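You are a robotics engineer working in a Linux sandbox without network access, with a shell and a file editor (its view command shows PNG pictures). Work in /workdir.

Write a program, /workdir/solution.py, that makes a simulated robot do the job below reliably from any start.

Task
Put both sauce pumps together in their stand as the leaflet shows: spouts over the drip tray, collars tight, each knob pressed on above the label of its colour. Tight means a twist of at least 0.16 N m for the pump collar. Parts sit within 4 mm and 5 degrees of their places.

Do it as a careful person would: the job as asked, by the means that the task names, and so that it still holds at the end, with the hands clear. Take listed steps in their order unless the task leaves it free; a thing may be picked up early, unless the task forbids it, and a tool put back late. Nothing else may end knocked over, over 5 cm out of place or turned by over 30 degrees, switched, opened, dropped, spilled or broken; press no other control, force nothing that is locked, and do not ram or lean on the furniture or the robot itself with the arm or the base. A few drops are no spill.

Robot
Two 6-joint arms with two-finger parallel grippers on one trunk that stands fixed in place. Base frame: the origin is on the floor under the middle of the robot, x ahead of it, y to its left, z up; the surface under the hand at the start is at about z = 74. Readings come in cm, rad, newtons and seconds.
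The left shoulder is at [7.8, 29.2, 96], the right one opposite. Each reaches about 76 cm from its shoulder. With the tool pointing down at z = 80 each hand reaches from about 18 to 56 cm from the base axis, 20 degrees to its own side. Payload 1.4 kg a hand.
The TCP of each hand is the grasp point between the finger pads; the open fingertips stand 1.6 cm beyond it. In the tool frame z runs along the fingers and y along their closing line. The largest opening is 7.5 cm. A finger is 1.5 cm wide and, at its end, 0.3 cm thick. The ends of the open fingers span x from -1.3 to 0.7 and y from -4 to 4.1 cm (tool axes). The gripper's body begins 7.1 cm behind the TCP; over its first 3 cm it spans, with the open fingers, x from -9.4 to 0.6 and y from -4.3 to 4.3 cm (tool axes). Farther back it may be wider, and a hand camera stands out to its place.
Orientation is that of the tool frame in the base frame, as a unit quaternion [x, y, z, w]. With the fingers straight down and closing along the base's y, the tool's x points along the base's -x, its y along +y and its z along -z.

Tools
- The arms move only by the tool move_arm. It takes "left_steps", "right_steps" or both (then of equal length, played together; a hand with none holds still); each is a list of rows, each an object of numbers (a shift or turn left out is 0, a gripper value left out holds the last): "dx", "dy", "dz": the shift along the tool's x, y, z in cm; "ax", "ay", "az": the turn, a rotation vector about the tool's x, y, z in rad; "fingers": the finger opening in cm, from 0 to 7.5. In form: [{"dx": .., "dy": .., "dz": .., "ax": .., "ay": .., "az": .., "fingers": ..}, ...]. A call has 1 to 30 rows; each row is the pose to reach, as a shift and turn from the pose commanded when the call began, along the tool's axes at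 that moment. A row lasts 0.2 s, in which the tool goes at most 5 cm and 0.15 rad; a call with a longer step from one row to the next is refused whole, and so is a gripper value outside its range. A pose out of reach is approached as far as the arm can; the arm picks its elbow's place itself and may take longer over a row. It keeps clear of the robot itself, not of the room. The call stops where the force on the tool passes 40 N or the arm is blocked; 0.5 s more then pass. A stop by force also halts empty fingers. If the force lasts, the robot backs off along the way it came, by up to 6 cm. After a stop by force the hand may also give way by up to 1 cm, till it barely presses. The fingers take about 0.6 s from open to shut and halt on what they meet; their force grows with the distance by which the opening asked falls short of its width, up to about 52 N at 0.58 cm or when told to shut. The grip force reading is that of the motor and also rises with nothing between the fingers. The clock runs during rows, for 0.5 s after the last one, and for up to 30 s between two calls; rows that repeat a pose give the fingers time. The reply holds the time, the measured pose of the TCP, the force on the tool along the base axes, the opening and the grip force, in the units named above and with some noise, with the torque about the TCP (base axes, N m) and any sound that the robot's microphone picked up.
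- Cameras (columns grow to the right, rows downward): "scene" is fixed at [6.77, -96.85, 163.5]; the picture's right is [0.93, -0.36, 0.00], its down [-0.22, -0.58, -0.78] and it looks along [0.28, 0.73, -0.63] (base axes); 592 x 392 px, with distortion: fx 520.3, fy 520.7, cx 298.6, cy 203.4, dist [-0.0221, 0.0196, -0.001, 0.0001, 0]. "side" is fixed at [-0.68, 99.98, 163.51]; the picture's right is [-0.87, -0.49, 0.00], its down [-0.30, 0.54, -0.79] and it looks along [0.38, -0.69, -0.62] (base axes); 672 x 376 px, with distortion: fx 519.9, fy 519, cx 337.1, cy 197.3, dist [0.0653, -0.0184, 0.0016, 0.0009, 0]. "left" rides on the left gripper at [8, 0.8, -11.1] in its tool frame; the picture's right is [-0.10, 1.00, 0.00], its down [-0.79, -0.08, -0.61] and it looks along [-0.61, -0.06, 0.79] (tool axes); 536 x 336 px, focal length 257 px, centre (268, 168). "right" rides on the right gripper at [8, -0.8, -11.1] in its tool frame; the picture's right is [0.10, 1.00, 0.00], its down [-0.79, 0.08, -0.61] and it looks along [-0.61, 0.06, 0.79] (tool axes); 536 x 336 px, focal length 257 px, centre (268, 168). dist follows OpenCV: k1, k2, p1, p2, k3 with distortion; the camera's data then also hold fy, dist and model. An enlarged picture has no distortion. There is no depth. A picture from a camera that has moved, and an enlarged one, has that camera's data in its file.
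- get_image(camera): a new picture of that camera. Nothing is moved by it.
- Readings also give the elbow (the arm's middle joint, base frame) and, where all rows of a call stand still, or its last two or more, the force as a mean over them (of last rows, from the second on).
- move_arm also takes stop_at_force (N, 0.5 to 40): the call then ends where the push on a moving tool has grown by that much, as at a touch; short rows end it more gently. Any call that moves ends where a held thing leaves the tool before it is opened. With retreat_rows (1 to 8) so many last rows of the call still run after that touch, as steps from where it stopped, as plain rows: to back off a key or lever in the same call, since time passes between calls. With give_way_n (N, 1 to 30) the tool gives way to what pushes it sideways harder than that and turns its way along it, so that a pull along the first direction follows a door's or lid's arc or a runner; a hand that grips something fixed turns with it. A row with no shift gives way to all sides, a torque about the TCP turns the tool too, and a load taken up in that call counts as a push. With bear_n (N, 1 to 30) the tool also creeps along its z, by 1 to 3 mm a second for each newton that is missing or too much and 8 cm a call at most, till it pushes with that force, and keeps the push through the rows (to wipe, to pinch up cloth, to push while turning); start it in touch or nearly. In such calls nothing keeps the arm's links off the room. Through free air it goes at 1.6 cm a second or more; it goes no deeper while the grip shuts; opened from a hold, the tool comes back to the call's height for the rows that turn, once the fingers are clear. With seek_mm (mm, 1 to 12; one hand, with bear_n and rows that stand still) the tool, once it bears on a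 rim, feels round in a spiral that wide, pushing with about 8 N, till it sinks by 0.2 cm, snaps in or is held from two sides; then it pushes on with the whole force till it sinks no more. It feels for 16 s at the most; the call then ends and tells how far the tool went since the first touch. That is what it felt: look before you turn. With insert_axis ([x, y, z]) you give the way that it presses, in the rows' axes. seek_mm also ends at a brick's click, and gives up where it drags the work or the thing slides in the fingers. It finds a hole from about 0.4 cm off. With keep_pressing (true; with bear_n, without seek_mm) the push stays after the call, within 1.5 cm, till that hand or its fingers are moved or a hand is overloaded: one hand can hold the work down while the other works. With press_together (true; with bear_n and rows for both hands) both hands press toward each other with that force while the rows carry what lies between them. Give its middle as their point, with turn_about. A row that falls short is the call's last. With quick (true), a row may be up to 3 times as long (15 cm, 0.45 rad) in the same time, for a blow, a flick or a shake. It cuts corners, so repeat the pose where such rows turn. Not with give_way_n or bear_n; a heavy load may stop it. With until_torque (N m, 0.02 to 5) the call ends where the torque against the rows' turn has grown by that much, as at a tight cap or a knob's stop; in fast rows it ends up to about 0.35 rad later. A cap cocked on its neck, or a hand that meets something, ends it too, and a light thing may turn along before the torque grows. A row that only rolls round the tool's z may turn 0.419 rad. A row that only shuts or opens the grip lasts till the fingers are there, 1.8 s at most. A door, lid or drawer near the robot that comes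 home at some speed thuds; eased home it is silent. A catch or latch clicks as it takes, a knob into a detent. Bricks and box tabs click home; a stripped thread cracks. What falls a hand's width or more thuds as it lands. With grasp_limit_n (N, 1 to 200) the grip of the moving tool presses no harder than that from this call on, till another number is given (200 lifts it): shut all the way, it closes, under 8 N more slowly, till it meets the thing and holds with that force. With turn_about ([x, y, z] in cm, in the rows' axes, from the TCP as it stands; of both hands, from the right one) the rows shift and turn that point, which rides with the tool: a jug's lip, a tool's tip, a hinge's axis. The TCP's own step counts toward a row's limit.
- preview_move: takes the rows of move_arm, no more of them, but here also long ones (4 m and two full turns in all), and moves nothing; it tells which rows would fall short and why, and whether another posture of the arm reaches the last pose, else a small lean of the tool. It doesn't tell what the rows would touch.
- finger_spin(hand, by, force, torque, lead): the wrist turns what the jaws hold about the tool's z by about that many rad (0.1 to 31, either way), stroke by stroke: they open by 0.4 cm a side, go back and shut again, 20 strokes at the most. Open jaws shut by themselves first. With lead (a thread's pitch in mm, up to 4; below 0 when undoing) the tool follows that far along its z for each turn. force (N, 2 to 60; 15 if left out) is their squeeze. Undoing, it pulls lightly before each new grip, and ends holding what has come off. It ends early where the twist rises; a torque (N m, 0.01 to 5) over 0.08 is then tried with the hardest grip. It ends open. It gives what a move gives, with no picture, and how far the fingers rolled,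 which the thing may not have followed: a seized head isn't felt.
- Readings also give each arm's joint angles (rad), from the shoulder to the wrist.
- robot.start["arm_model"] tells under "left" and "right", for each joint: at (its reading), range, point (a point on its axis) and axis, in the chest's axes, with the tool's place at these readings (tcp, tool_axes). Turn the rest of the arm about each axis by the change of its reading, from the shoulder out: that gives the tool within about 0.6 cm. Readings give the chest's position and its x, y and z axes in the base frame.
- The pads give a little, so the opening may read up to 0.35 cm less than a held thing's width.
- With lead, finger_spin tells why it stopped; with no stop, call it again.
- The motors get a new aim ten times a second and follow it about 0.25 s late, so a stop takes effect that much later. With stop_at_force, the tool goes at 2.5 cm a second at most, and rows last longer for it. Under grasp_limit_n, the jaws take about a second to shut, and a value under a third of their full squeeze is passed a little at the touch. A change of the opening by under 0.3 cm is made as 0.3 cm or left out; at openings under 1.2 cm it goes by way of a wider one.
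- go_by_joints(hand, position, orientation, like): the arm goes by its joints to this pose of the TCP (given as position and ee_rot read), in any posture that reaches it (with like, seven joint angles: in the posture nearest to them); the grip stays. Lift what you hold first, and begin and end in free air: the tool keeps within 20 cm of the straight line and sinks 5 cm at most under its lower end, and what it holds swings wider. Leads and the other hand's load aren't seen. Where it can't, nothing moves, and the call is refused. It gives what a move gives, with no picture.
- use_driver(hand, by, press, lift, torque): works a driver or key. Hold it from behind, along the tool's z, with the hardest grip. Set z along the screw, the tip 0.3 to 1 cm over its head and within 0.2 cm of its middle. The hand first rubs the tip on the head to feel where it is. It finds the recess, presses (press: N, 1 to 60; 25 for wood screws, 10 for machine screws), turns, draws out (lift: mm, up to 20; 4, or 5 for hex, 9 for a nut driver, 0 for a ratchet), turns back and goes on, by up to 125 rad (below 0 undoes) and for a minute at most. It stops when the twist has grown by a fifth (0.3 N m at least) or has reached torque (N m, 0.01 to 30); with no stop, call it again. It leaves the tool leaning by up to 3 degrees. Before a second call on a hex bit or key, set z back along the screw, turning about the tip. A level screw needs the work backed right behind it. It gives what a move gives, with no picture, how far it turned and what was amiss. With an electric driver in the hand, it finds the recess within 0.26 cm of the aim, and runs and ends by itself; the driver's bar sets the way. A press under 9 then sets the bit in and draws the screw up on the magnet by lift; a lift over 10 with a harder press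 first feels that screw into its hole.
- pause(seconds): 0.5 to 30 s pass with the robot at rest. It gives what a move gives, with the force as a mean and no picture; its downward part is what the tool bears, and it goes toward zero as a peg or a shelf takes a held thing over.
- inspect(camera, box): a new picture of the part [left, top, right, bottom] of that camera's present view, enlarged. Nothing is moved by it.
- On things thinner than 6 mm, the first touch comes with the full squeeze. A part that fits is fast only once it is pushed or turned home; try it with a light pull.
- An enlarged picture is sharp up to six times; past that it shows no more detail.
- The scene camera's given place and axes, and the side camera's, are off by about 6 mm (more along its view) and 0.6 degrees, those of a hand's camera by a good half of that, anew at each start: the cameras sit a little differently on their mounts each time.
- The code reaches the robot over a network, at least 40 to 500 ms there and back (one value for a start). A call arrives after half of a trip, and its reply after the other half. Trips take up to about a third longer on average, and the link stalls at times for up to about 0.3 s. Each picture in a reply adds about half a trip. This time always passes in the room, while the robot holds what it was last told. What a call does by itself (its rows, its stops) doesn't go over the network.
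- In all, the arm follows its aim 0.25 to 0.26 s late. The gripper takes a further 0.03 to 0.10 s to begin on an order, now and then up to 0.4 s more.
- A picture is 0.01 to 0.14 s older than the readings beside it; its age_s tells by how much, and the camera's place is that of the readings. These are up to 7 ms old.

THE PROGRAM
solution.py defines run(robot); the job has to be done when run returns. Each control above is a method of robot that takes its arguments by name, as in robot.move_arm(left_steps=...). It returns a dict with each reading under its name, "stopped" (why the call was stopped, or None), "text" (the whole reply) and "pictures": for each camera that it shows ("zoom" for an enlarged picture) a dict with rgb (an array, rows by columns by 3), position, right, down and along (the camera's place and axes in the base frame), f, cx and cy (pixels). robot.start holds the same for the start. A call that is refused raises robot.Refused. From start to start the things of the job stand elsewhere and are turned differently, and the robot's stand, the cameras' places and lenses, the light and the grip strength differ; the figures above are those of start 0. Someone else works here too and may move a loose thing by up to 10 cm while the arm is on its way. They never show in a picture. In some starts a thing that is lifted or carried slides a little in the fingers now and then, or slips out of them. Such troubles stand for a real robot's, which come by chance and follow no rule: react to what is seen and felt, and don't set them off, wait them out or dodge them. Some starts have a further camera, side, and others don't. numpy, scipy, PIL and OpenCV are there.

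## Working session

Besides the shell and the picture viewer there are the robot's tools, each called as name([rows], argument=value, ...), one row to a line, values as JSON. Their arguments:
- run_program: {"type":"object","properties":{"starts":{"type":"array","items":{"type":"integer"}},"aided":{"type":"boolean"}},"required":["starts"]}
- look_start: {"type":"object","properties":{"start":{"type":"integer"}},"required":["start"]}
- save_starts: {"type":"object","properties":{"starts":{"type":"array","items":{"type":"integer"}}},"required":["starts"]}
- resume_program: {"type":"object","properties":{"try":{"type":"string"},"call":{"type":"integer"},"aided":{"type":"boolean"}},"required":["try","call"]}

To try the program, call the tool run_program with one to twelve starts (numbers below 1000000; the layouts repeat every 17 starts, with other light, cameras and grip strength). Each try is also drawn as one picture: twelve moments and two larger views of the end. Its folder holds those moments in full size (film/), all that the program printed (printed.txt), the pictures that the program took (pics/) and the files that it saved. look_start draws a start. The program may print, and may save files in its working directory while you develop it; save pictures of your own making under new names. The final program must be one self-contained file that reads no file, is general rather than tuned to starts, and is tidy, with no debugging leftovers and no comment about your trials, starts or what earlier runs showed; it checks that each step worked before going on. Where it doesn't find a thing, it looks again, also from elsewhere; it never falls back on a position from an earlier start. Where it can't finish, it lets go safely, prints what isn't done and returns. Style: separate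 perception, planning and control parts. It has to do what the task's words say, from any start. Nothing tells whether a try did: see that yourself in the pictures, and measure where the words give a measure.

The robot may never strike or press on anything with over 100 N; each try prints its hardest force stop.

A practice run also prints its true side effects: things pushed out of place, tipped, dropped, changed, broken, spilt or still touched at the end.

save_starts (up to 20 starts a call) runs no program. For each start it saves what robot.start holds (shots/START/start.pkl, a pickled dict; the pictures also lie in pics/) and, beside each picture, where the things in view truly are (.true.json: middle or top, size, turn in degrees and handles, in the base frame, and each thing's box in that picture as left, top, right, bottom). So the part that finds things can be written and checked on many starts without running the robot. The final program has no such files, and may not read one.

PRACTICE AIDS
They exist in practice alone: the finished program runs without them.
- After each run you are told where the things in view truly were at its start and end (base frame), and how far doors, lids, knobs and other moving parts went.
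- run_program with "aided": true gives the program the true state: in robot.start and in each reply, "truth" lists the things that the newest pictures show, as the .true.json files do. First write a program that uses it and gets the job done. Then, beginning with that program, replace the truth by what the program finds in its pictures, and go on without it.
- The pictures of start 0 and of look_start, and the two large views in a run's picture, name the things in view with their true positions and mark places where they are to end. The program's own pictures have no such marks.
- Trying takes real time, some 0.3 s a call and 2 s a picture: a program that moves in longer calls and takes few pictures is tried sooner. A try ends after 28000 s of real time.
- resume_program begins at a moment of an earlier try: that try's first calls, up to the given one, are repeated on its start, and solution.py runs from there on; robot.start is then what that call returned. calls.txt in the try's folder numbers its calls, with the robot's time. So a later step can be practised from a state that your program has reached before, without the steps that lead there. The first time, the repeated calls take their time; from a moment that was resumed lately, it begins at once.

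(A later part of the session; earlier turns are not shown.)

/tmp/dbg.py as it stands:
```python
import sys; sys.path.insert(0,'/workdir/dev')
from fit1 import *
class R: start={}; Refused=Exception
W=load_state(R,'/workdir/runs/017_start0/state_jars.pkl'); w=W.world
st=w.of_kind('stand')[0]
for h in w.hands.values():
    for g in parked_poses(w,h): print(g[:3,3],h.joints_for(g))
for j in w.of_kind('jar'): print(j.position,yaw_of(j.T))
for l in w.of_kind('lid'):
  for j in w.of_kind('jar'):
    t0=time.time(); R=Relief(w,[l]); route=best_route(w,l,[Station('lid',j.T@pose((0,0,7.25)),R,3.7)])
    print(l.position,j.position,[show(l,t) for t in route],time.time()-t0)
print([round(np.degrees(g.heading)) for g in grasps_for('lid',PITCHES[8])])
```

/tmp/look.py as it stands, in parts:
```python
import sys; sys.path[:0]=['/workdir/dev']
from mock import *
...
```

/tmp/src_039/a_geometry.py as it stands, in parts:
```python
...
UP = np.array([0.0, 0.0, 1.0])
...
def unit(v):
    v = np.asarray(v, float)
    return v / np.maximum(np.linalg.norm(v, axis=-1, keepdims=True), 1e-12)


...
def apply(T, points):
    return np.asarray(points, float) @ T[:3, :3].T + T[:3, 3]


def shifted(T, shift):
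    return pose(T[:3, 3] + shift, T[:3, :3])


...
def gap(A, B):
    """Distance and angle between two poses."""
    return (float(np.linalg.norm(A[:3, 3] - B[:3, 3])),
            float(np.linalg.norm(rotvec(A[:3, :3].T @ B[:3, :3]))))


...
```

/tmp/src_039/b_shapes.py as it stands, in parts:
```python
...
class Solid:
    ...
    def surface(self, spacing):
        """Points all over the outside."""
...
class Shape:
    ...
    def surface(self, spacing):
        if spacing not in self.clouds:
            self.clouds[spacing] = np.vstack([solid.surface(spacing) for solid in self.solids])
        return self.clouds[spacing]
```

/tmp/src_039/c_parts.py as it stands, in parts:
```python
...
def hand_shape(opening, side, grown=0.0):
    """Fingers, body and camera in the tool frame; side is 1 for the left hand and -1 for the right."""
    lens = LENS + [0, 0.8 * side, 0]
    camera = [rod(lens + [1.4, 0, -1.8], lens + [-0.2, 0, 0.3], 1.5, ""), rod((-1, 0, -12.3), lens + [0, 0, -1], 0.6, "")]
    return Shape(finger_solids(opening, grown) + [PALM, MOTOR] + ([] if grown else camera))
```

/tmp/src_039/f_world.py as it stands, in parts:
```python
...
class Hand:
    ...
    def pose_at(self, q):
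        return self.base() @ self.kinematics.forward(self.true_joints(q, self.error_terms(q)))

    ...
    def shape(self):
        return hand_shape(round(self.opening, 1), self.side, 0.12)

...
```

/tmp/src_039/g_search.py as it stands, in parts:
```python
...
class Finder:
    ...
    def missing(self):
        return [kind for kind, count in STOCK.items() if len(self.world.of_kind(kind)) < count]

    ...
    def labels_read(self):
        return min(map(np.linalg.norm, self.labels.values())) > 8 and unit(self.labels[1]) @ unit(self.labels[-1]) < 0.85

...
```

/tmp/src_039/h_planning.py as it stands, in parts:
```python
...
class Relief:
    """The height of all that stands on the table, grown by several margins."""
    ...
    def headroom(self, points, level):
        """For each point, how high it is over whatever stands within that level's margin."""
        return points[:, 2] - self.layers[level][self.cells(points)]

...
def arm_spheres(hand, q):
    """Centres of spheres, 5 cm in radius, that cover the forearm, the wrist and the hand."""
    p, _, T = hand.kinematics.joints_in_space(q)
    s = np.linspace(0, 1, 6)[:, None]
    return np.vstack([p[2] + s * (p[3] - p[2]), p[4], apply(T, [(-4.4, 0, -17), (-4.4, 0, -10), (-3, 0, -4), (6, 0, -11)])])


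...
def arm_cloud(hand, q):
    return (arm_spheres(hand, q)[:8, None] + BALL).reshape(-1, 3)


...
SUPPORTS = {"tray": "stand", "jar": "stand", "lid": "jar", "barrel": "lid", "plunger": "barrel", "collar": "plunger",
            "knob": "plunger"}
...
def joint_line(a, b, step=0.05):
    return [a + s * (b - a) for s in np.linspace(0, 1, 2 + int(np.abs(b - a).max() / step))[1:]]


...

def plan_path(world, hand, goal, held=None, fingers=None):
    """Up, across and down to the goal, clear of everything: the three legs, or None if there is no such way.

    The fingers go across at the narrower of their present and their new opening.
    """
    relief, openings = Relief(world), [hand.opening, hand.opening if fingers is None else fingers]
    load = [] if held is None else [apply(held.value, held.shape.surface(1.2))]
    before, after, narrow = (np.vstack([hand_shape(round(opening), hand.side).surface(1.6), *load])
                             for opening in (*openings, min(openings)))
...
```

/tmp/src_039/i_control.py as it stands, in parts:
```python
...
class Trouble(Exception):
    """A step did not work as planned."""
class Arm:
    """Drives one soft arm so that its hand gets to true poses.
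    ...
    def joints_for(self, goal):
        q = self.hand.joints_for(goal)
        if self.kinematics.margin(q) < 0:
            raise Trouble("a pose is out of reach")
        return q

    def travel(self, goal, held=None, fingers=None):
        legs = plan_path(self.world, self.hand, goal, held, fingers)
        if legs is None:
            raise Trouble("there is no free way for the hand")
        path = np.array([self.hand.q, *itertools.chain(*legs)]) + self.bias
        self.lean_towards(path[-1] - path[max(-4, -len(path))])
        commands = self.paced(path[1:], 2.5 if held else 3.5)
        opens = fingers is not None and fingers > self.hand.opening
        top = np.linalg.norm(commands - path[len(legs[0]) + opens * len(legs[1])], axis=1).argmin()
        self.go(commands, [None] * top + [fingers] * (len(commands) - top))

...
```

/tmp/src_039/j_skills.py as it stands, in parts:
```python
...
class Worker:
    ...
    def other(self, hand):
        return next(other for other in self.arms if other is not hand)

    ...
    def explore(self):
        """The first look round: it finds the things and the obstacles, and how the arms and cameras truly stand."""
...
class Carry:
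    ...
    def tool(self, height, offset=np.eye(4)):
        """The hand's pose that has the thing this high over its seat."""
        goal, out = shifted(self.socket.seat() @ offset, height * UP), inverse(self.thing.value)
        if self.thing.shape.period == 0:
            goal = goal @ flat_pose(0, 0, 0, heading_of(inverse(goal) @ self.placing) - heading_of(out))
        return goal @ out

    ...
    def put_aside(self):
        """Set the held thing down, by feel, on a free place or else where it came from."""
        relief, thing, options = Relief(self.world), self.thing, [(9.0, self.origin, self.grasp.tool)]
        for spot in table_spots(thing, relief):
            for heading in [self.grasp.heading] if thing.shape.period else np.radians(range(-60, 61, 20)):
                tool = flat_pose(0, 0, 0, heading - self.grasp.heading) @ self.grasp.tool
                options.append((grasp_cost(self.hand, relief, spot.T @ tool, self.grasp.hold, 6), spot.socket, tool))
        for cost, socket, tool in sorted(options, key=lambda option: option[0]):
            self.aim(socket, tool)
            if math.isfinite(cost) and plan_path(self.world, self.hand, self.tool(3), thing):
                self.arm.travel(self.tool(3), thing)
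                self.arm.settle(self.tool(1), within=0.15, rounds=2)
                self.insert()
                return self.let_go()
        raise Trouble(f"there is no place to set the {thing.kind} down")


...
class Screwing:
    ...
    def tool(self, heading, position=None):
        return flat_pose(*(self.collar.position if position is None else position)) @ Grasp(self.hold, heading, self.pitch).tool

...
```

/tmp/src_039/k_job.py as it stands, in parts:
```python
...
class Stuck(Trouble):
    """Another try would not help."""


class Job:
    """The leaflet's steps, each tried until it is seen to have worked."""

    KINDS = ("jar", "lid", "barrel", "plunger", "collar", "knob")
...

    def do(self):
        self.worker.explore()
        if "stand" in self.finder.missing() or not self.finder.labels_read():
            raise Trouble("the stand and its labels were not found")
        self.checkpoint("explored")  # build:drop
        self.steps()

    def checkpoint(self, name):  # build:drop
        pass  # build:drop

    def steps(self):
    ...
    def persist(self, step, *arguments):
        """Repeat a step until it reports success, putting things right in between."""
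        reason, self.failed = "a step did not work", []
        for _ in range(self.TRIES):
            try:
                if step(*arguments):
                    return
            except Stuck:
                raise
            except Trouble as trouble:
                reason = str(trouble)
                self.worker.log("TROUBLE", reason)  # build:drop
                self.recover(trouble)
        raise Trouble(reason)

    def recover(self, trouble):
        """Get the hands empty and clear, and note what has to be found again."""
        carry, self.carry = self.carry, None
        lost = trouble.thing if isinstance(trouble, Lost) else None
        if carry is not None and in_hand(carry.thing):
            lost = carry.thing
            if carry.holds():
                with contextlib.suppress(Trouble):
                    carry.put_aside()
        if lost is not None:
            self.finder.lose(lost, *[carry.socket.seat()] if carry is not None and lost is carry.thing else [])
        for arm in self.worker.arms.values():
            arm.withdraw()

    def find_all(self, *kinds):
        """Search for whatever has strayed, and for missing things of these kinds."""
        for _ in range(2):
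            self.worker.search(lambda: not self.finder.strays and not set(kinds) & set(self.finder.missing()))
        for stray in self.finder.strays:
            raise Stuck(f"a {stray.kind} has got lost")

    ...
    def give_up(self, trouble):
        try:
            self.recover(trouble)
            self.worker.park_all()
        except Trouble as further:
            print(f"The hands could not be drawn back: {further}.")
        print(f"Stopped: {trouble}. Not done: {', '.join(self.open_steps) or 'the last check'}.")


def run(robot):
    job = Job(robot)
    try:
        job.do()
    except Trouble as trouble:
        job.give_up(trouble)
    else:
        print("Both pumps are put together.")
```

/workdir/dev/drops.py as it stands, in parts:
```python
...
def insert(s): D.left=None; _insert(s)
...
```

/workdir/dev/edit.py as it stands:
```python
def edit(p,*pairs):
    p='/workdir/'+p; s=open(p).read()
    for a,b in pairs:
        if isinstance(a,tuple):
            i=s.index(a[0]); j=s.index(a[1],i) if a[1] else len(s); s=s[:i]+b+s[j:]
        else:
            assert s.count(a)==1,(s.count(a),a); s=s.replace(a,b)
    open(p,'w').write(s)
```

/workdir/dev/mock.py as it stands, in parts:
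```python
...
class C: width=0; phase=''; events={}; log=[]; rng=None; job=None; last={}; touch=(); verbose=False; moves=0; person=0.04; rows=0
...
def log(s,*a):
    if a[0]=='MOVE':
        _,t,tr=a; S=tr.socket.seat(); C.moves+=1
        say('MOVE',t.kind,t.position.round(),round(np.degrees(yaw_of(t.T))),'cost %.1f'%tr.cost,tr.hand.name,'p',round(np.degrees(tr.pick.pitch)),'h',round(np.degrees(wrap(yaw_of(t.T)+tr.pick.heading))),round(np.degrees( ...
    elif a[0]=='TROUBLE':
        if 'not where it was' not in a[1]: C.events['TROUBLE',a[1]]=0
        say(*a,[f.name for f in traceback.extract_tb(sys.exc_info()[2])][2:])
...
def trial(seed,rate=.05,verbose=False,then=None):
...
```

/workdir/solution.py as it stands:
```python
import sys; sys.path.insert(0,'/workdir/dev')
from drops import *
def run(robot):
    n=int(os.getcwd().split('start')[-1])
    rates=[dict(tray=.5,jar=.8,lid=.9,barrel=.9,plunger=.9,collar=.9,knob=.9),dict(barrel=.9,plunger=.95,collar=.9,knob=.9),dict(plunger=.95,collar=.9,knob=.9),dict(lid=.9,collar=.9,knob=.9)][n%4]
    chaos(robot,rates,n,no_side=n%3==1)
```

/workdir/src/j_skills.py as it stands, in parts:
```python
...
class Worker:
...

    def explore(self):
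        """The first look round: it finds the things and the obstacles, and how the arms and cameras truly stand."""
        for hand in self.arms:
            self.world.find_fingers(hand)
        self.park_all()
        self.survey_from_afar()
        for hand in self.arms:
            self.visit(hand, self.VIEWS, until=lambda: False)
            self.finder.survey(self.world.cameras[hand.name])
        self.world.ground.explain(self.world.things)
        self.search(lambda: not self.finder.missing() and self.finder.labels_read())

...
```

```bash
cd /workdir && cat > /tmp/e2.py <<'EOF'
import sys; sys.path.insert(0,'/workdir/dev')
from edit import edit
edit('src/k_job.py',
('''    """Another try would not help."""

''','''    """Another try would not help."""


SETBACKS = (Trouble, ArithmeticError, ValueError, cv2.error)

'''),
('''    def do(self):
        self.worker.explore()
        if "stand" in self.finder.missing() or not self.finder.labels_read():
            raise Trouble("the stand and its labels were not found")
        self.checkpoint("explored")  # build:drop
        self.steps()
''','''    def do(self):
        self.persist(self.explore)
        self.checkpoint("explored")  # build:drop
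        self.steps()
'''),
('''            except Trouble as trouble:
                reason = str(trouble)
                self.worker.log("TROUBLE", reason)  # build:drop
''','''            except SETBACKS as trouble:
                reason = str(trouble)
                self.worker.log("TROUBLE", reason, "" if isinstance(trouble, Trouble) else __import__("traceback").format_exc())  # build:drop
'''),
('''                with contextlib.suppress(Trouble):''','''                with contextlib.suppress(*SETBACKS):'''),
('''    def find_all(self, *kinds):''','''    def explore(self):
        self.worker.explore()
        if "stand" in self.finder.missing() or not self.finder.labels_read():
            raise Stuck("the stand and its labels were not found")
        return True

    def find_all(self, *kinds):'''),
('''        except Trouble as further:''','''        except SETBACKS as further:'''),
('''        job.do()
    except Trouble as trouble:''','''        job.do()
    except SETBACKS as trouble:'''))
EOF
python3 /tmp/e2.py; cat dev/mock.py; cat /tmp/look.py; cat dev/stub.py
```

```text
"""offline kinematic mock of the whole job, with a collision audit.  usage: mock.py FIRST LAST [outlier rate] [v]"""
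import os; os.environ.setdefault('OPENBLAS_NUM_THREADS','1')
import sys,glob,pickle,time,traceback; sys.path[:0]=['/workdir/src','/workdir/dev']
from k_job import *
cv2.setNumThreads(1); np.set_printoptions(precision=1,suppress=True,linewidth=250)
STATES=sorted(p for r in('034','036','038') for p in glob.glob(f'/workdir/runs/{r}_start*/state_*_explored.pkl') if '036_start33' not in p)
def load(path):
    job,n=pickle.load(open(path,'rb')); job.failed=[]; job.finder.__dict__.setdefault('strays',{}); job.worker.__dict__.setdefault('snapped',set())
    for t in job.world.things: t.shape=SHAPES[t.kind]
    for h in job.world.hands.values(): h.rounding=np.eye(4); h.known=None
    return job
class C: width=0; phase=''; events={}; log=[]; rng=None; job=None; last={}; touch=(); verbose=False; moves=0; person=0.04; rows=0
def say(*a):
    C.log.append(' '.join(map(str,a)))
    if C.verbose: print(C.log[-1])
Arm.STIFFNESS=np.full(6,1e9); Arm.TREMOR=np.full(6,1e-9); Arm.SLACK=np.zeros(6); Screwing.LEAD=1.6
Arm.shiver=lambda s,c,strength=1:np.array(c)
nothing=lambda *a,**k:None
Belief.measure=Belief.redefine=Placed.jolt=nothing
def hand_to(s,carrier,sigmas=None):
    T=s.T; s.value,s.carrier=inverse(np.eye(4) if carrier is None else carrier.T)@T,carrier
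Placed.hand_to=hand_to; Placed.doubt=lambda *a:np.zeros(6); Placed.motion_in=lambda *a:np.zeros((6,6))
World.views=World.fit=World.refit=lambda *a,**k:{}
def event(what,d):
    key=(C.phase,what)
    if d<C.events.get(key,9): C.events[key]=d
def audit(arm):
    hand,w=arm.hand,arm.world; T=hand.T
    if hand in C.last and gap(C.last[hand][0],T)[0]<.3 and gap(C.last[hand][0],T)[1]<.03 and abs(C.last[hand][1]-hand.opening)<.2: return
    C.last[hand]=T,hand.opening
    held=[t for t in w.things if t.carrier is hand]; cloud=apply(T,hand_cloud(round(hand.opening*5)/5,hand.side))
    movers=[('hand',cloud[cloud[:,2]<TABLE+19]),('arm',arm_cloud(hand,hand.q))]+[('held '+t.kind,apply(t.T,t.shape.surface(.5))) for t in held]
    for name,pts in movers:
        if not len(pts): continue
        if name=='hand' and pts[:,2].min()<TABLE+.05: event('hand-table',pts[:,2].min()-TABLE)
        d=C.clutter.headroom(pts,0).min()
        if d<0: event(name+'-clutter',d)
        for t in w.things:
            if t in held or (name[:4]=='held' and t in C.touch): continue
            near=pts[np.linalg.norm(pts-apply(t.T,t.shape.middle),axis=1)<t.shape.radius+.5]
            if name=='hand' and t is C.target: near=near[apply(inverse(T),near)[:,2]<-3.5] if C.closing else near
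            if len(near):
                d=t.shape.distance(apply(inverse(t.T),near)).min()
                if d<(0 if t is C.target or t in C.touch else .08): event(f'{name}-{t.kind}'+'*'*(t is C.target),d)
    other=C.job.worker.other(hand); d=arms_apart(hand,hand.q,other,other.q)
    if d<9.5: event('arms',d-10)
def send(s,commands,fingers=None,**options):
    hand=s.hand
    aim=None
    for q,f in zip(commands,np.broadcast_to(fingers,len(commands))):
        fingers=aim=aim if f is None else f
        q=np.array(q); d,a=gap(hand.kinematics.forward(hand.q),hand.kinematics.forward(q)); C.rows+=1
        if d>5 or a>.15: event('long row',-max(d/5,a/.15))
        if hand.kinematics.margin(q)<-.001: event('joint limit',hand.kinematics.margin(q))
        q0,o0=hand.q,hand.opening; o1=o0 if fingers is None else o0+np.clip(max(fingers,C.width if 'grasp_limit_n' in options else 0)-o0,-2.5,2.5)
        if fingers is not None and 'grasp_limit_n' in options: C.closing=True
        for u in np.linspace(0,1,2+int(d/1.2))[1:]:
            hand.q=q0+u*(q-q0); hand.opening=float(o0+u*(o1-o0)); hand.nominal=hand.kinematics.forward(hand.q); hand.terms=hand.error_terms(hand.q); hand.known=None
            audit(s)
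        if fingers and 'grasp_limit_n' in options and o1>C.width+.5: C.closing=False
        s.command=q
    s.reply={'stopped':None,s.hand.name+'_wrist_torque':[0,0,0]}
    return True
Arm.send=send; Arm.push=lambda *a:True; Arm.learn=nothing
Arm.wrench=lambda s,at:np.array([0,0,0,0,0,-.4*(C.screw.height()<Screwing.HOME+.05)])
def wrap_method(cls,name,before=None,after=None):
    f=getattr(cls,name)
    def g(s,*a,**k):
        old=C.phase; C.phase=f'{getattr(getattr(s,"thing",None),"kind","")}.{name}'
        if before: before(s,*a)
        try: r=f(s,*a,**k)
        finally: C.phase=old
        if after: after(s,*a)
        return r
    setattr(cls,name,g)
def b_take(s): C.width=s.grasp.hold.width; C.target=s.thing; C.touch=s.world.of_kind('rack')*(s.thing.kind=='plunger')+s.world.of_kind('stand')*bool(s.world.floor_at(s.thing.position))
def b_insert(s): C.touch=s.socket.supports()+[t for t in s.world.things if t.carrier in s.socket.supports() and t.kind in('barrel','collar','plunger')]
def b_bring(s): C.touch=list(C.touch)+[s.socket.support]*bool(s.socket.tip)
def b_screw(s,*a): C.width=s.hold.width; C.target=s.collar; C.screw=s
for n,b in(('take',b_take),('bring',b_bring),('insert',b_insert),('let_go',None)): wrap_method(Carry,n,b)
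for n in('approach','grip','leave','stroke'): wrap_method(Screwing,n,b_screw)
wrap_method(Worker,'park')
def b_pull(s,thing,pull): C.target=thing; C.width=0; C.closing=True; C.moves+=1; say('PULL',thing.kind,thing.position,pull.hand.name,pull.shift)
wrap_method(Worker,'draw_nearer',b_pull)
_sweep=Arm.sweep
def sweep(s,poses,force):
    if C.phase!='.draw_nearer': return _sweep(s,poses,force)
    t=C.target; T=t.T; t.hand_to(s.hand); C.touch=s.world.of_kind('stand')*bool(s.world.floor_at(t.position)); _sweep(s,poses,force); t.hand_to(None); C.pulled=t
    t.value=T; s.world.things.remove(t); C.hidden=t
Arm.sweep=sweep
_lose=Finder.lose
def lose(s,thing,*g):
    if thing not in s.world.things: s.world.things.append(thing)
    _lose(s,thing,*g)
Finder.lose=lose
_tool=Carry.tool; Carry.tool=lambda s,h,*a:_tool(s,max(h,0),*a)
def search(s,found):
    if found(): return
    s.park_all()
    for t,poses in list(s.finder.strays.items()):
        T=poses[0] if len(poses)>1 and C.hidden is t else poses[-1]
        s.world.add(t.kind,T,[.1]*6).colour=t.colour; del s.finder.strays[t]
Worker.search=search; C.hidden=None; C.closing=False; C.target=None
def fits(w,thing,T,others,gap_=.5):
    pts=apply(T,thing.shape.surface(.7)); floor=w.floor_at(T[:3,3])
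    if (C.clutter.headroom(pts,2)<0).any() or not C.clutter.table[C.clutter.cells(pts)].all(): return False
    for o in others:
        if o is thing or np.linalg.norm(o.position-T[:3,3])>o.shape.radius+thing.shape.radius+12: continue
        p=pts[pts[:,2]>TABLE+floor+.6] if o.kind=='stand' and floor else pts
        if o.shape.distance(apply(inverse(o.T),p)).min()<(.2 if o.kind=='stand' else gap_): return False
        if o.kind=='stand' and floor and o.shape.distance(apply(inverse(o.T),pts+.1*UP)).min()<0: return False
        if o.kind!='stand' and max(cv2.pointPolygonTest(cv2.convexHull(a[:,:2].astype(np.float32)),tuple(map(float,b[:2])),False) for a,b in((o.points(),T[:3,3]),(pts,o.position)))>0: return False
    return True
def find_again(s,thing):
    if thing.kind!='plunger' and thing.carrier is None and C.rng.random()<C.person:
        for _ in range(30):
            T=shifted(thing.T,np.append(C.rng.uniform(4,10)*unit(C.rng.normal(size=2)),0)); T[2,3]=TABLE
            if not s.world.floor_at(T[:3,3]) and reachable(T) and fits(s.world,thing,T,[t for t in s.world.things if not in_hand(t)],1.0):
                say('PERSON',thing.kind,thing.position,T[:3,3]); thing.value=T; C.person/=4; raise Lost(thing)
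Worker.find_again=find_again; Worker.take_stock=nothing
def log(s,*a):
    if a[0]=='MOVE':
        _,t,tr=a; S=tr.socket.seat(); C.moves+=1
        say('MOVE',t.kind,t.position.round(),round(np.degrees(yaw_of(t.T))),'cost %.1f'%tr.cost,tr.hand.name,'p',round(np.degrees(tr.pick.pitch)),'h',round(np.degrees(wrap(yaw_of(t.T)+tr.pick.heading))),round(np.degrees(wrap(yaw_of(S)+tr.place.heading))),'to',S[:3,3].round())
    elif a[0]=='TROUBLE':
        if 'not where it was' not in a[1]: C.events['TROUBLE',a[1]]=0
        say(*a,[f.name for f in traceback.extract_tb(sys.exc_info()[2])][2:])
Worker.log=log
def reachable(T): return 25<T[0,3]<80 and min(np.hypot(T[0,3]-7.8,T[1,3]-y) for y in(29.2,-29.2))<74.5
POOL=[]
def layout(seed,rate):
    rng=C.rng=np.random.default_rng(seed); job=load(STATES[seed%len(STATES)]); w=job.world; stand=job.stand
    if not POOL:
        for p in STATES:
            j=load(p); POOL.append({k:sorted((t.position-j.stand.position for t in j.world.of_kind(k)),key=lambda p:p[1]) for k in SUPPORTS})
    C.clutter=Relief(w,w.things); C.job=job; odd=[]
    if rate<0: return job,odd
    placed=w.of_kind('stand','rack','plunger')
    for kind in('tray','jar','lid','barrel','collar','knob'):
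        for k,t in enumerate(w.of_kind(kind)):
            out=rng.random()<rate*dict(tray=.3,jar=.5,lid=1,barrel=3,collar=1.2,knob=1.2)[kind]
            for n in range(3000):
                p=np.array([rng.uniform(-28,19),rng.uniform(-42,51),0]) if out or n>200 else POOL[rng.integers(len(POOL))][kind][k]+rng.normal(size=3)*1.5
                yaw=rng.uniform(-3.15,3.15) if kind!='tray' else rng.normal()*.3
                T=flat_pose(*(stand.position+p)[:2],TABLE,yaw); T[2,3]+=w.floor_at(T[:3,3])
                if reachable(T) and fits(w,t,T,placed,1.0): break
            t.value=T; placed.append(t)
            if out or n>200: odd.append(f'{kind}{T[:2,3].round()}')
    return job,odd
def trial(seed,rate=.05,verbose=False,then=None):
    t0=time.process_time(); C.events={}; C.log=[]; C.last={}; C.verbose=verbose; C.moves=C.rows=0; C.person=.04; C.phase=''
    job,odd=layout(seed,rate)
    for a in job.worker.arms.values(): a.bias=np.zeros(6); a.lead=np.zeros(6); a.command=a.hand.q.copy()
    try: (then or Job.steps)(job); result='ok'
    except Trouble as e: result='FAIL '+str(e)
    except Exception: result='CRASH '+traceback.format_exc()[-600:]
    ev=' '.join(f'{p}:{w}({d:.2f})' for (p,w),d in C.events.items())
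    print(seed,result,'stand',job.stand.position[:2].round(),'moves',C.moves,'t%.0f'%(time.process_time()-t0),' '.join(odd),'|',ev,flush=True)
    return job
def quiet(a): trial(*a)
if __name__=='__main__':
    a,b=int(sys.argv[1]),int(sys.argv[2]); rate=float(sys.argv[3]) if len(sys.argv)>3 else .05
    if len(sys.argv)>4 or b-a==1:
        for s in range(a,b): trial(s,rate,True)
    else:
        import multiprocessing as mp
        with mp.Pool(2) as pool: list(pool.imap_unordered(quiet,[(s,rate) for s in range(a,b)]))
import sys; sys.path[:0]=['/workdir/dev']
from mock import *
s=int(sys.argv[1]); job=trial(s,float(sys.argv[2]),True)
w=job.world
print('stand',job.stand.position,np.degrees(yaw_of(job.stand.T)))
for t in job.loose(): print(t.kind,t.position,apply(inverse(job.stand.T),t.position),round(np.degrees(yaw_of(t.T))))
Rf=Relief(w); h=np.clip((Rf.layers[0]-74)*9,0,255).astype(np.uint8); im=cv2.applyColorMap(h,cv2.COLORMAP_JET); im[(h==0)&~Rf.table]=0
cv2.imwrite(f'/tmp/g{s}.png',im[::-1,::-1])
import sys; sys.path.insert(0,'/workdir/dev')
from dbg import *
def run(robot):
    main(robot,no_side=int(os.getcwd().split('start')[-1])%2==1)
```

```bash
cd /workdir && cat > dev/heights.py <<'EOF'
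import sys; sys.path[:0]=['/workdir/dev']
from mock import *
import i_control
H=[]
_go=Arm.go
def go(s,commands,fingers=None):
    c=C.job.carry
    if c is not None and c.thing.carrier is s.hand and sys._getframe(1).f_code.co_name=='travel':
        pts=apply(c.thing.value,c.thing.shape.surface(2.))
        z=np.array([apply(s.hand.pose_at(q),pts)[:,2].min()-TABLE for q in commands])
        H.append((c.thing.kind,len(z),z.mean(),z.max(),z[-1],z[:len(z)//2].mean()))
    return _go(s,commands,fingers)
Arm.go=go
def one(seed):
    H.clear(); trial(seed,-1 if seed<17 else .05); return list(H)
if __name__=='__main__':
    import multiprocessing as mp
    with mp.Pool(2) as pool: out=sum(pool.map(one,range(int(sys.argv[1]),int(sys.argv[2]))),[])
    for k in SUPPORTS:
        a=np.array([x[1:] for x in out if x[0]==k]); print(k,len(a),'rows,mean,max,end,firsthalf',a.mean(0),'p90',np.percentile(a,90,axis=0))
EOF
time timeout 500 python3 dev/heights.py 0 16 | cut -c1-220
```

```text
0 ok stand [56.  2.] moves 15 t23  | 
2 ok stand [61. -3.] moves 13 t24  | 
1 ok stand [56.  2.] moves 14 t18  | 
3 ok stand [61. -9.] moves 16 t34  | 
4 ok stand [51.  7.] moves 15 t19  | 
6 ok stand [62.  6.] moves 16 t29  | 
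5 ok stand [62.  1.] moves 15 t40  | 
8 ok stand [61.  7.] moves 15 t32  | 
7 ok stand [57.  6.] moves 17 t52  | 
10 ok stand [56.  7.] moves 15 t23  | 
9 ok stand [ 61. -14.] moves 19 t43  | 
11 ok stand [51.  1.] moves 15 t19  | 
12 ok stand [56.  2.] moves 14 t18  | 
13 ok stand [62.  7.] moves 16 t30  | 
14 ok stand [57.  6.] moves 16 t51  | 
15 ok stand [61. -4.] moves 13 t18  | 
tray 17 rows,mean,max,end,firsthalf [10.5  5.2  5.9  3.6  5.5] p90 [20.   9.4 12.   3.7 10. ]
jar 35 rows,mean,max,end,firsthalf [20.2  9.  11.6  7.6  8.1] p90 [31.  10.1 14.   8.1  9.6]
lid 42 rows,mean,max,end,firsthalf [28.1 11.7 16.3  8.9 10.3] p90 [43.8 15.8 22.  10.9 13.9]
barrel 37 rows,mean,max,end,firsthalf [24.4 13.3 17.9 11.5 11. ] p90 [32.  17.7 24.2 12.9 14.9]
plunger 32 rows,mean,max,end,firsthalf [20.1 13.1 17.  14.2 10.4] p90 [25.  16.3 22.1 14.3 13.1]
collar 34 rows,mean,max,end,firsthalf [22.6 15.1 22.5 17.2 10.8] p90 [26.4 17.6 26.1 18.2 12.8]
knob 34 rows,mean,max,end,firsthalf [24.2 13.9 20.7 17.2  9.7] p90 [31.7 17.5 25.9 18.1 12.6]
real	4m28.887s
user	7m53.818s
sys	0m0.538s
```

```bash
cd /workdir && for d in runs/042_start*; do grep -hE "DROP|NOW|LOST|Stuck" $d/log.txt | cut -c1-130 | sed "s/^/$(basename $d | cut -c10-) /"; done | head -90
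```

```text
109 [258] DROP barrel [60.  12.7 89.3]
109 [268] NOW barrel [68.9 13.7 75.4] tilt 88 ([69.6, 13.4, 75.5], 88)
109     raise Stuck(f"no way was found to bring a {kind} to its place")
109 k_job.Stuck: no way was found to bring a barrel to its place
110 [370] DROP plunger [41.  20.1 86.8]
110 [386] NOW plunger [41.  28.  78.2] tilt 92 ([41.1, 28.5, 78.1], 92)
110 [401] DROP plunger [38.8 17.9 87.9]
110 [499] LOST plunger ([24.6, 27.0, 0.8], 92)
110     raise Stuck(f"a {stray.kind} has got lost")
110 k_job.Stuck: a plunger has got lost
111 [142] NOW lid [ 57.6 -35.4  76.8] tilt 0 ([57.9, -35.2, 76.8], 0)
111 [202] DROP lid [56.6  8.2 93. ]
111 [361] LOST lid ([54.3, 22.7, 75.5], 160)
111     raise Stuck(f"a {stray.kind} has got lost")
111 k_job.Stuck: a lid has got lost
112 [49] DROP tray [50.7  7.1 77.9]
112 [62] NOW tray [47.5  6.7 75.6] tilt 16 ([47.3, 6.1, 75.6], 16)
112 [106] DROP jar [55.2 24.1 82.9]
112 [138] NOW jar [54.7 24.7 78. ] tilt 0 ([54.5, 24.1, 78.0], 0)
112 [153] DROP jar [61.9 12.4 82.4]
112 [244] LOST jar ([62.0, 12.7, 83.0], 43)
112     raise Stuck(f"a {stray.kind} has got lost")
112 k_job.Stuck: a jar has got lost
113 [54] DROP knob [47.8 -5.2 85.1]
113 [71] NOW knob [46.1 -9.1 75.5] tilt 0 ([46.2, -9.3, 75.5], 0)
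113 [88] DROP knob [ 45.  -22.2  76.4]
113 [107] NOW knob [ 45.  -20.5  75.5] tilt 0 ([45.1, -20.7, 75.5], 0)
113 [390] DROP barrel [56.4  0.4 87.5]
113 [402] NOW barrel [62.2  7.1 75.5] tilt 88 ([62.4, 6.8, 75.5], 88)
113 [417] DROP barrel [53.1  1.3 91.2]
113 [432] NOW barrel [55.6 11.3 75.5] tilt 88 ([55.8, 11.1, 75.5], 88)
113 [551] DROP barrel [62.6 -2.4 87.9]
113 [566] NOW barrel [ 69.8 -20.1  75.5] tilt 88 ([69.9, -20.3, 75.5], 88)
113     raise Stuck(f"no way was found to bring a {kind} to its place")
113 k_job.Stuck: no way was found to bring a barrel to its place
114 [350] DROP plunger [62.3 -8.5 89.2]
114 [366] NOW plunger [75.6 -8.9 74.8] tilt 92 ([75.8, -9.1, 74.8], 92)
114     raise Stuck(f"no way was found to bring a {kind} to its place")
114 k_job.Stuck: no way was found to bring a plunger to its place
116 [53] DROP knob [ 45.4 -43.5  77.1]
116 [72] NOW knob [ 37.7 -46.1  75.5] tilt 180 ([37.8, -46.1, 75.5], 180)
116 [168] DROP jar [48.7 -2.6 85.7]
116 [263] LOST jar ([49.8, 4.1, 79.9], 48)
116     raise Stuck(f"a {stray.kind} has got lost")
116 k_job.Stuck: a jar has got lost
117 [385] NOW barrel [54.  23.2 79.1] tilt 0 ([54.2, 23.0, 79.0], 0)
117 [400] DROP barrel [62.6  2.  94. ]
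117 [412] NOW barrel [ 67.6 -13.7  75.5] tilt 88 ([67.5, -14.0, 75.5], 88)
117     raise Stuck(f"no way was found to bring a {kind} to its place")
117 k_job.Stuck: no way was found to bring a barrel to its place
118 [340] DROP plunger [57.6 -3.9 89.3]
118 [353] NOW plunger [ 57.9 -24.1  74.7] tilt 93 ([58.2, -23.7, 74.8], 92)
118 [383] NOW plunger [ 57.7 -24.   74.7] tilt 93 ([58.0, -23.6, 74.8], 92)
118 [396] DROP knob [ 44.3 -18.7  76.3]
118 [414] NOW knob [ 38.  -20.8  75.5] tilt 180 ([38.4, -20.5, 75.5], 180)
118 [425] DROP plunger [ 49.8 -12.9  77.9]
118 [436] NOW plunger [ 49.8 -19.6  74.8] tilt 93 ([50.2, -19.2, 74.8], 92)
118 [554] DROP collar [57.   6.  91.6]
118 [654] LOST collar ([57.3, 6.4, 88.4], 47)
118     raise Stuck(f"a {stray.kind} has got lost")
118 k_job.Stuck: a collar has got lost
119 [173] DROP lid [ 50.1 -31.9  76.1]
119 [184] NOW lid [ 52.  -30.4  76.8] tilt 0 ([52.6, -30.8, 76.8], 0)
119 [200] DROP lid [ 54.3 -10.6  86. ]
119 [215] NOW lid [ 50.3 -13.9  76.8] tilt 0 ([50.9, -14.4, 76.8], 0)
119 [229] DROP lid [55.2 -5.1 85.3]
119 [359] LOST lid ([55.3, -19.0, 75.5], 160)
119     raise Stuck(f"a {stray.kind} has got lost")
119 k_job.Stuck: a lid has got lost
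120 [55] DROP barrel [46.4 -1.8 81.3]
120 [70] NOW barrel [39.9 -9.9 75.5] tilt 88 ([40.2, -10.0, 75.5], 88)
120 [84] DROP tray [45.1  6.7 77.9]
120 [99] NOW tray [42.4  6.2 75.7] tilt 17 ([42.6, 6.0, 75.7], 18)
121 [146] NOW tray [30.3  7.  74.9] tilt 0 ([30.3, 7.1, 74.9], 0)
121 [206] DROP barrel [37.5 -1.6 79.8]
121 [219] NOW barrel [33.7  3.6 75.5] tilt 88 ([33.7, 3.7, 75.5], 88)
121 [388] DROP barrel [36.1 -1.1 84.6]
121 [401] NOW barrel [33.4  3.1 75.5] tilt 88 ([33.4, 3.3, 75.5], 88)
121 [535] DROP plunger [52.9  1.6 88. ]
121 [548] NOW plunger [34.2 -2.1 74.8] tilt 92 ([34.1, -1.9, 74.8], 92)
121 [563] DROP plunger [ 57.7 -16.   83.2]
121 [579] NOW plunger [ 63.9 -14.9  74.8] tilt 93 ([63.8, -14.9, 74.8], 92)
121 [591] DROP plunger [ 49.7 -35.5  78.1]
121 [604] NOW plunger [ 49.5 -28.5  74.8] tilt 92 ([49.3, -28.4, 74.8], 92)
121 [617] DROP plunger [ 58.8 -30.   81.6]
121 [631] NOW plunger [ 48.6 -30.9  74.8] tilt 92 ([48.5, -30.8, 74.8], 92)
121 [765] DROP collar [51.9  6.3 95.8]
121 [931] LOST collar ([42.9, 2.8, 78.1], 129)
121     raise Stuck(f"a {stray.kind} has got lost")
121 k_job.Stuck: a collar has got lost
```

```bash
cd /workdir && for d in runs/038_start* runs/039_start* runs/042_start*; do grep -E "MOVE|TROUBLE" $d/log.txt | grep -B1 -E "not where|has moved" | grep -v "^--" | cut -c1-60 | paste -sd' ' | sed "s/^/$(basename $d) /" | cut -c1-330; done | grep TROUBLE
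```

```text
038_start91 [159] MOVE tray [ 40. -14.  75.] 166 tilt 10 cost 6.6 right  [164] TROUBLE the barrel is not where it was [314] MOVE tray [ 40. -14.  75.] 166 tilt 10 cost 3.4 right  [319] TROUBLE the tray is not where it was
039_start104 [95] MOVE tray [ 33. -32.  74.] 75 tilt 0 cost 4.1 right p 2 [102] TROUBLE the knob is not where it was
039_start105 [175] MOVE lid [64. 36. 74.] 11 tilt 0 cost 2.4 left p 42 h  [180] TROUBLE the lid is not where it was
039_start95 [604] MOVE collar [ 47. -19.  74.] 0 tilt 0 cost 4.6 right p [609] TROUBLE the collar is not where it was
042_start111 [125] MOVE jar [ 58. -17.  74.] -2 tilt 0 cost 2.4 right p 3 [133] TROUBLE the lid is not where it was
042_start121 [327] MOVE lid [ 56. -26.  74.] 5 tilt 0 cost 2.4 right p 42 [333] TROUBLE the lid has moved
```

```bash
cd /workdir && cat > /tmp/e3.py <<'EOF'
import sys; sys.path.insert(0,'/workdir/dev')
from edit import edit
edit('src/h_planning.py',
(('def plan_path(world',None),'''class PathFinder:
    """Finds a way for a hand, and what it holds, that goes up, across and down and is clear of everything.

    The fingers go across at the narrower of their present and their new opening.
    """

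    def __init__(self, world, hand, held=None, fingers=None):
        self.hand, self.held, self.relief = hand, held, Relief(world)
        openings = [hand.opening, hand.opening if fingers is None else fingers]
        load = [] if held is None else [apply(held.value, held.shape.surface(1.2))]
        self.before, self.after, self.narrow = (np.vstack([hand_shape(round(opening), hand.side).surface(1.6), *load])
                                                for opening in (*openings, min(openings)))
        self.others = np.vstack([arm_spheres(other, other.q) for other in world.hands.values() if other is not hand])
        self.least_apart = min(11.5, self.apart(hand.q) - 1)

    def apart(self, q):
        return np.linalg.norm(arm_spheres(self.hand, q)[:, None] - self.others, axis=2).min()

    def heights(self, q, level, cloud):
        """How high the arm and the cloud (tool frame) are over the table, and over the things on it."""
        points = np.vstack([apply(self.hand.pose_at(q), cloud), arm_cloud(self.hand, q)])
        return np.array([points[:, 2].min() - TABLE, self.relief.headroom(points, level).min()])

    def free(self, q, level, cloud, over=1.5):
        return self.heights(q, level, cloud).min() > over and self.apart(q) > self.least_apart

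    def ladder(self, T, cloud):
        """Postures from T straight up and, where the arm's reach ends, back towards its shoulder."""
        hand = self.hand
        rungs, back = [hand.joints_for(T)], unit((hand.kinematics.base - T[:3, 3]) * [1, 1, 0])
        for step in [2 * UP] * 15 + [1.5 * (UP + back)] * 6:
            q = hand.joints_for(shifted(T, step))
            if hand.kinematics.margin(q) > 0.02 and len(rungs) < 16 and (step[2] == 2 or self.free(q, 0, cloud, 0.3)):
                rungs, T = rungs + [q], shifted(T, step)
        return rungs

    def exits(self, rungs, level, cloud):
        return [rungs[:k + 1] for k, q in enumerate(rungs) if self.free(q, level, cloud) and self.free(q, level, self.narrow)]

    def low_line(self, a, b, level):
        """From a to b over gentle slopes, no higher than what is passed makes necessary."""
        line = [a, *joint_line(a, b, 0.03)]
        poses = np.array([self.hand.pose_at(q) for q in line])
        least = poses[:, 2, 3] + [([5.0, 2.3] - self.heights(q, level, self.narrow)).max() for q in line]
        least[[0, -1]] = poses[[0, -1], 2, 3]
        along = np.cumsum([0] + [max(math.dist(S[:2, 3], T[:2, 3]), 10 * gap(S, T)[1]) for S, T in zip(poses, poses[1:])])
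        heights = (least - 1.2 * (np.hypot(along[:, None] - along, 3) - 3)).max(1)
        return [self.hand.joints_for(shifted(T, (z - T[2, 3]) * UP)) for T, z in zip(poses, heights)] + [b]

    def crossings(self, ups, downs, level):
        """Ever higher ways from an exit to an entry; a load is kept low, so that it would not fall far."""
        if self.held is not None:
            yield ups[0], self.low_line(ups[0][-1], downs[0][-1], level), downs[0]
        for arch, k in itertools.product((0, 0.25, 0.5, 0.8), (0, 1, 2, 4, 6, 9, 15)):
            up, down = ups[min(k, len(ups) - 1)], downs[min(k, len(downs) - 1)]
            line = joint_line(up[-1], down[-1], 0.03)
            bow = arch * np.abs(np.sin(np.linspace(0, math.pi, len(line) + 1)[1:])) ** 0.7
            yield up, [q + b * np.array([0, -0.8, 0, 0.3, 0, 0]) for q, b in zip(line, bow)], down

    def legs_to(self, goal):
        """The postures on the way up, across and down to the goal, or None if there is no such way."""
        hand, margin = self.hand, self.hand.kinematics.margin
        if margin(hand.joints_for(goal)) < 0.005 or hand.joints_for(hand.T) is None:
            return None
        here, there = self.ladder(hand.T, self.before), self.ladder(goal, self.after)
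        for level in (4, 3, 2, 1):
            ups, downs = self.exits(here, level, self.before), self.exits(there, level, self.after)
            for up, across, down in self.crossings(ups, downs, level) if ups and downs else ():
                if all(margin(q) > 0.004 and self.free(q, level, self.narrow) for q in across):
                    return up[1:], across, down[-2::-1]
        return None
'''))
edit('src/i_control.py',("legs = plan_path(self.world, self.hand, goal, held, fingers)","legs = PathFinder(self.world, self.hand, held, fingers).legs_to(goal)"))
edit('src/j_skills.py',("plan_path(self.world, self.hand, self.tool(3), thing)","PathFinder(self.world, self.hand, thing).legs_to(self.tool(3))"))
EOF
python3 /tmp/e3.py; grep -n "plan_path" -r src dev/*.py | head; grep -n "def margin" -A6 src/a_geometry.py; time timeout 560 python3 dev/heights.py 0 16 | cut -c1-220
```

```text
dev/fallback_037.py:1897:def plan_path(world, hand, goal, held=None):
dev/fallback_037.py:2027:        path = plan_path(self.world, self.hand, goal, held)
dev/fallback_037.py:2439:            if math.isfinite(cost) and plan_path(self.world, self.hand, self.tool(3), thing):
173:    def margin(self, q):
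174-        """The smallest distance of a joint from the end of its range."""
175-        if q is None:
176-            return -1.0
177-        return float(np.minimum(q - self.range[:, 0], self.range[:, 1] - q).min())
0 ok stand [56.  2.] moves 15 t23  | 
2 ok stand [61. -3.] moves 13 t24  | 
1 ok stand [56.  2.] moves 14 t18  | 
3 ok stand [61. -9.] moves 16 t33  | 
4 ok stand [51.  7.] moves 15 t19  | 
6 ok stand [62.  6.] moves 16 t29  | 
5 ok stand [62.  1.] moves 15 t40  | 
8 ok stand [61.  7.] moves 15 t31  | 
7 ok stand [57.  6.] moves 17 t51  | 
10 ok stand [56.  7.] moves 15 t23  | 
9 ok stand [ 61. -14.] moves 19 t42  | 
11 ok stand [51.  1.] moves 15 t18  | 
12 ok stand [56.  2.] moves 14 t19  | 
13 ok stand [62.  7.] moves 16 t29  | 
14 ok stand [57.  6.] moves 16 t51  | 
15 ok stand [61. -4.] moves 13 t19  | 
tray 17 rows,mean,max,end,firsthalf [10.1  5.3  6.   3.6  5.5] p90 [16.2  7.2  9.4  3.7  7.2]
jar 35 rows,mean,max,end,firsthalf [18.   7.7  9.1  7.6  7.2] p90 [28.   8.1 10.3  8.1  7.6]
lid 42 rows,mean,max,end,firsthalf [23.5  9.2 12.1  8.9  7.7] p90 [34.  10.8 15.5 10.9 10.5]
barrel 37 rows,mean,max,end,firsthalf [21.6 10.  13.9 11.5  8.8] p90 [28.  13.  16.1 12.9 12.3]
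plunger 32 rows,mean,max,end,firsthalf [19.  10.1 14.8 14.2  6.9] p90 [19.  11.7 15.4 14.3  8.5]
collar 34 rows,mean,max,end,firsthalf [19.3 12.2 18.1 17.2  8.1] p90 [24.1 14.2 18.2 18.2 10.9]
knob 34 rows,mean,max,end,firsthalf [22.1 10.8 17.3 17.2  6.4] p90 [29.4 13.  18.1 18.1  8.6]grep: src/__pycache__/i_control.cpython-313.pyc: binary file matches
grep: src/__pycache__/h_planning.cpython-313.pyc: binary file matches
grep: src/__pycache__/j_skills.cpython-313.pyc: binary file matches

real	4m27.458s
user	7m49.650s
sys	0m0.486s
```

```bash
cd /workdir && cp dev/stub.py solution.py; cat dev/sum.sh
```

```text
#!/bin/bash
# usage: sum.sh RUN
for d in /workdir/runs/$1_start*; do echo "== $(basename $d) $(tail -1 $d/printed.txt | cut -c1-100)"; grep -hE "TROUBLE|SHORT|STOP|OFF TRUTH|HEARD (thud|crack)|twists|CHECK|pulled" $d/log.txt | cut -c1-${2:-110} | head -${3:-14}; done
```

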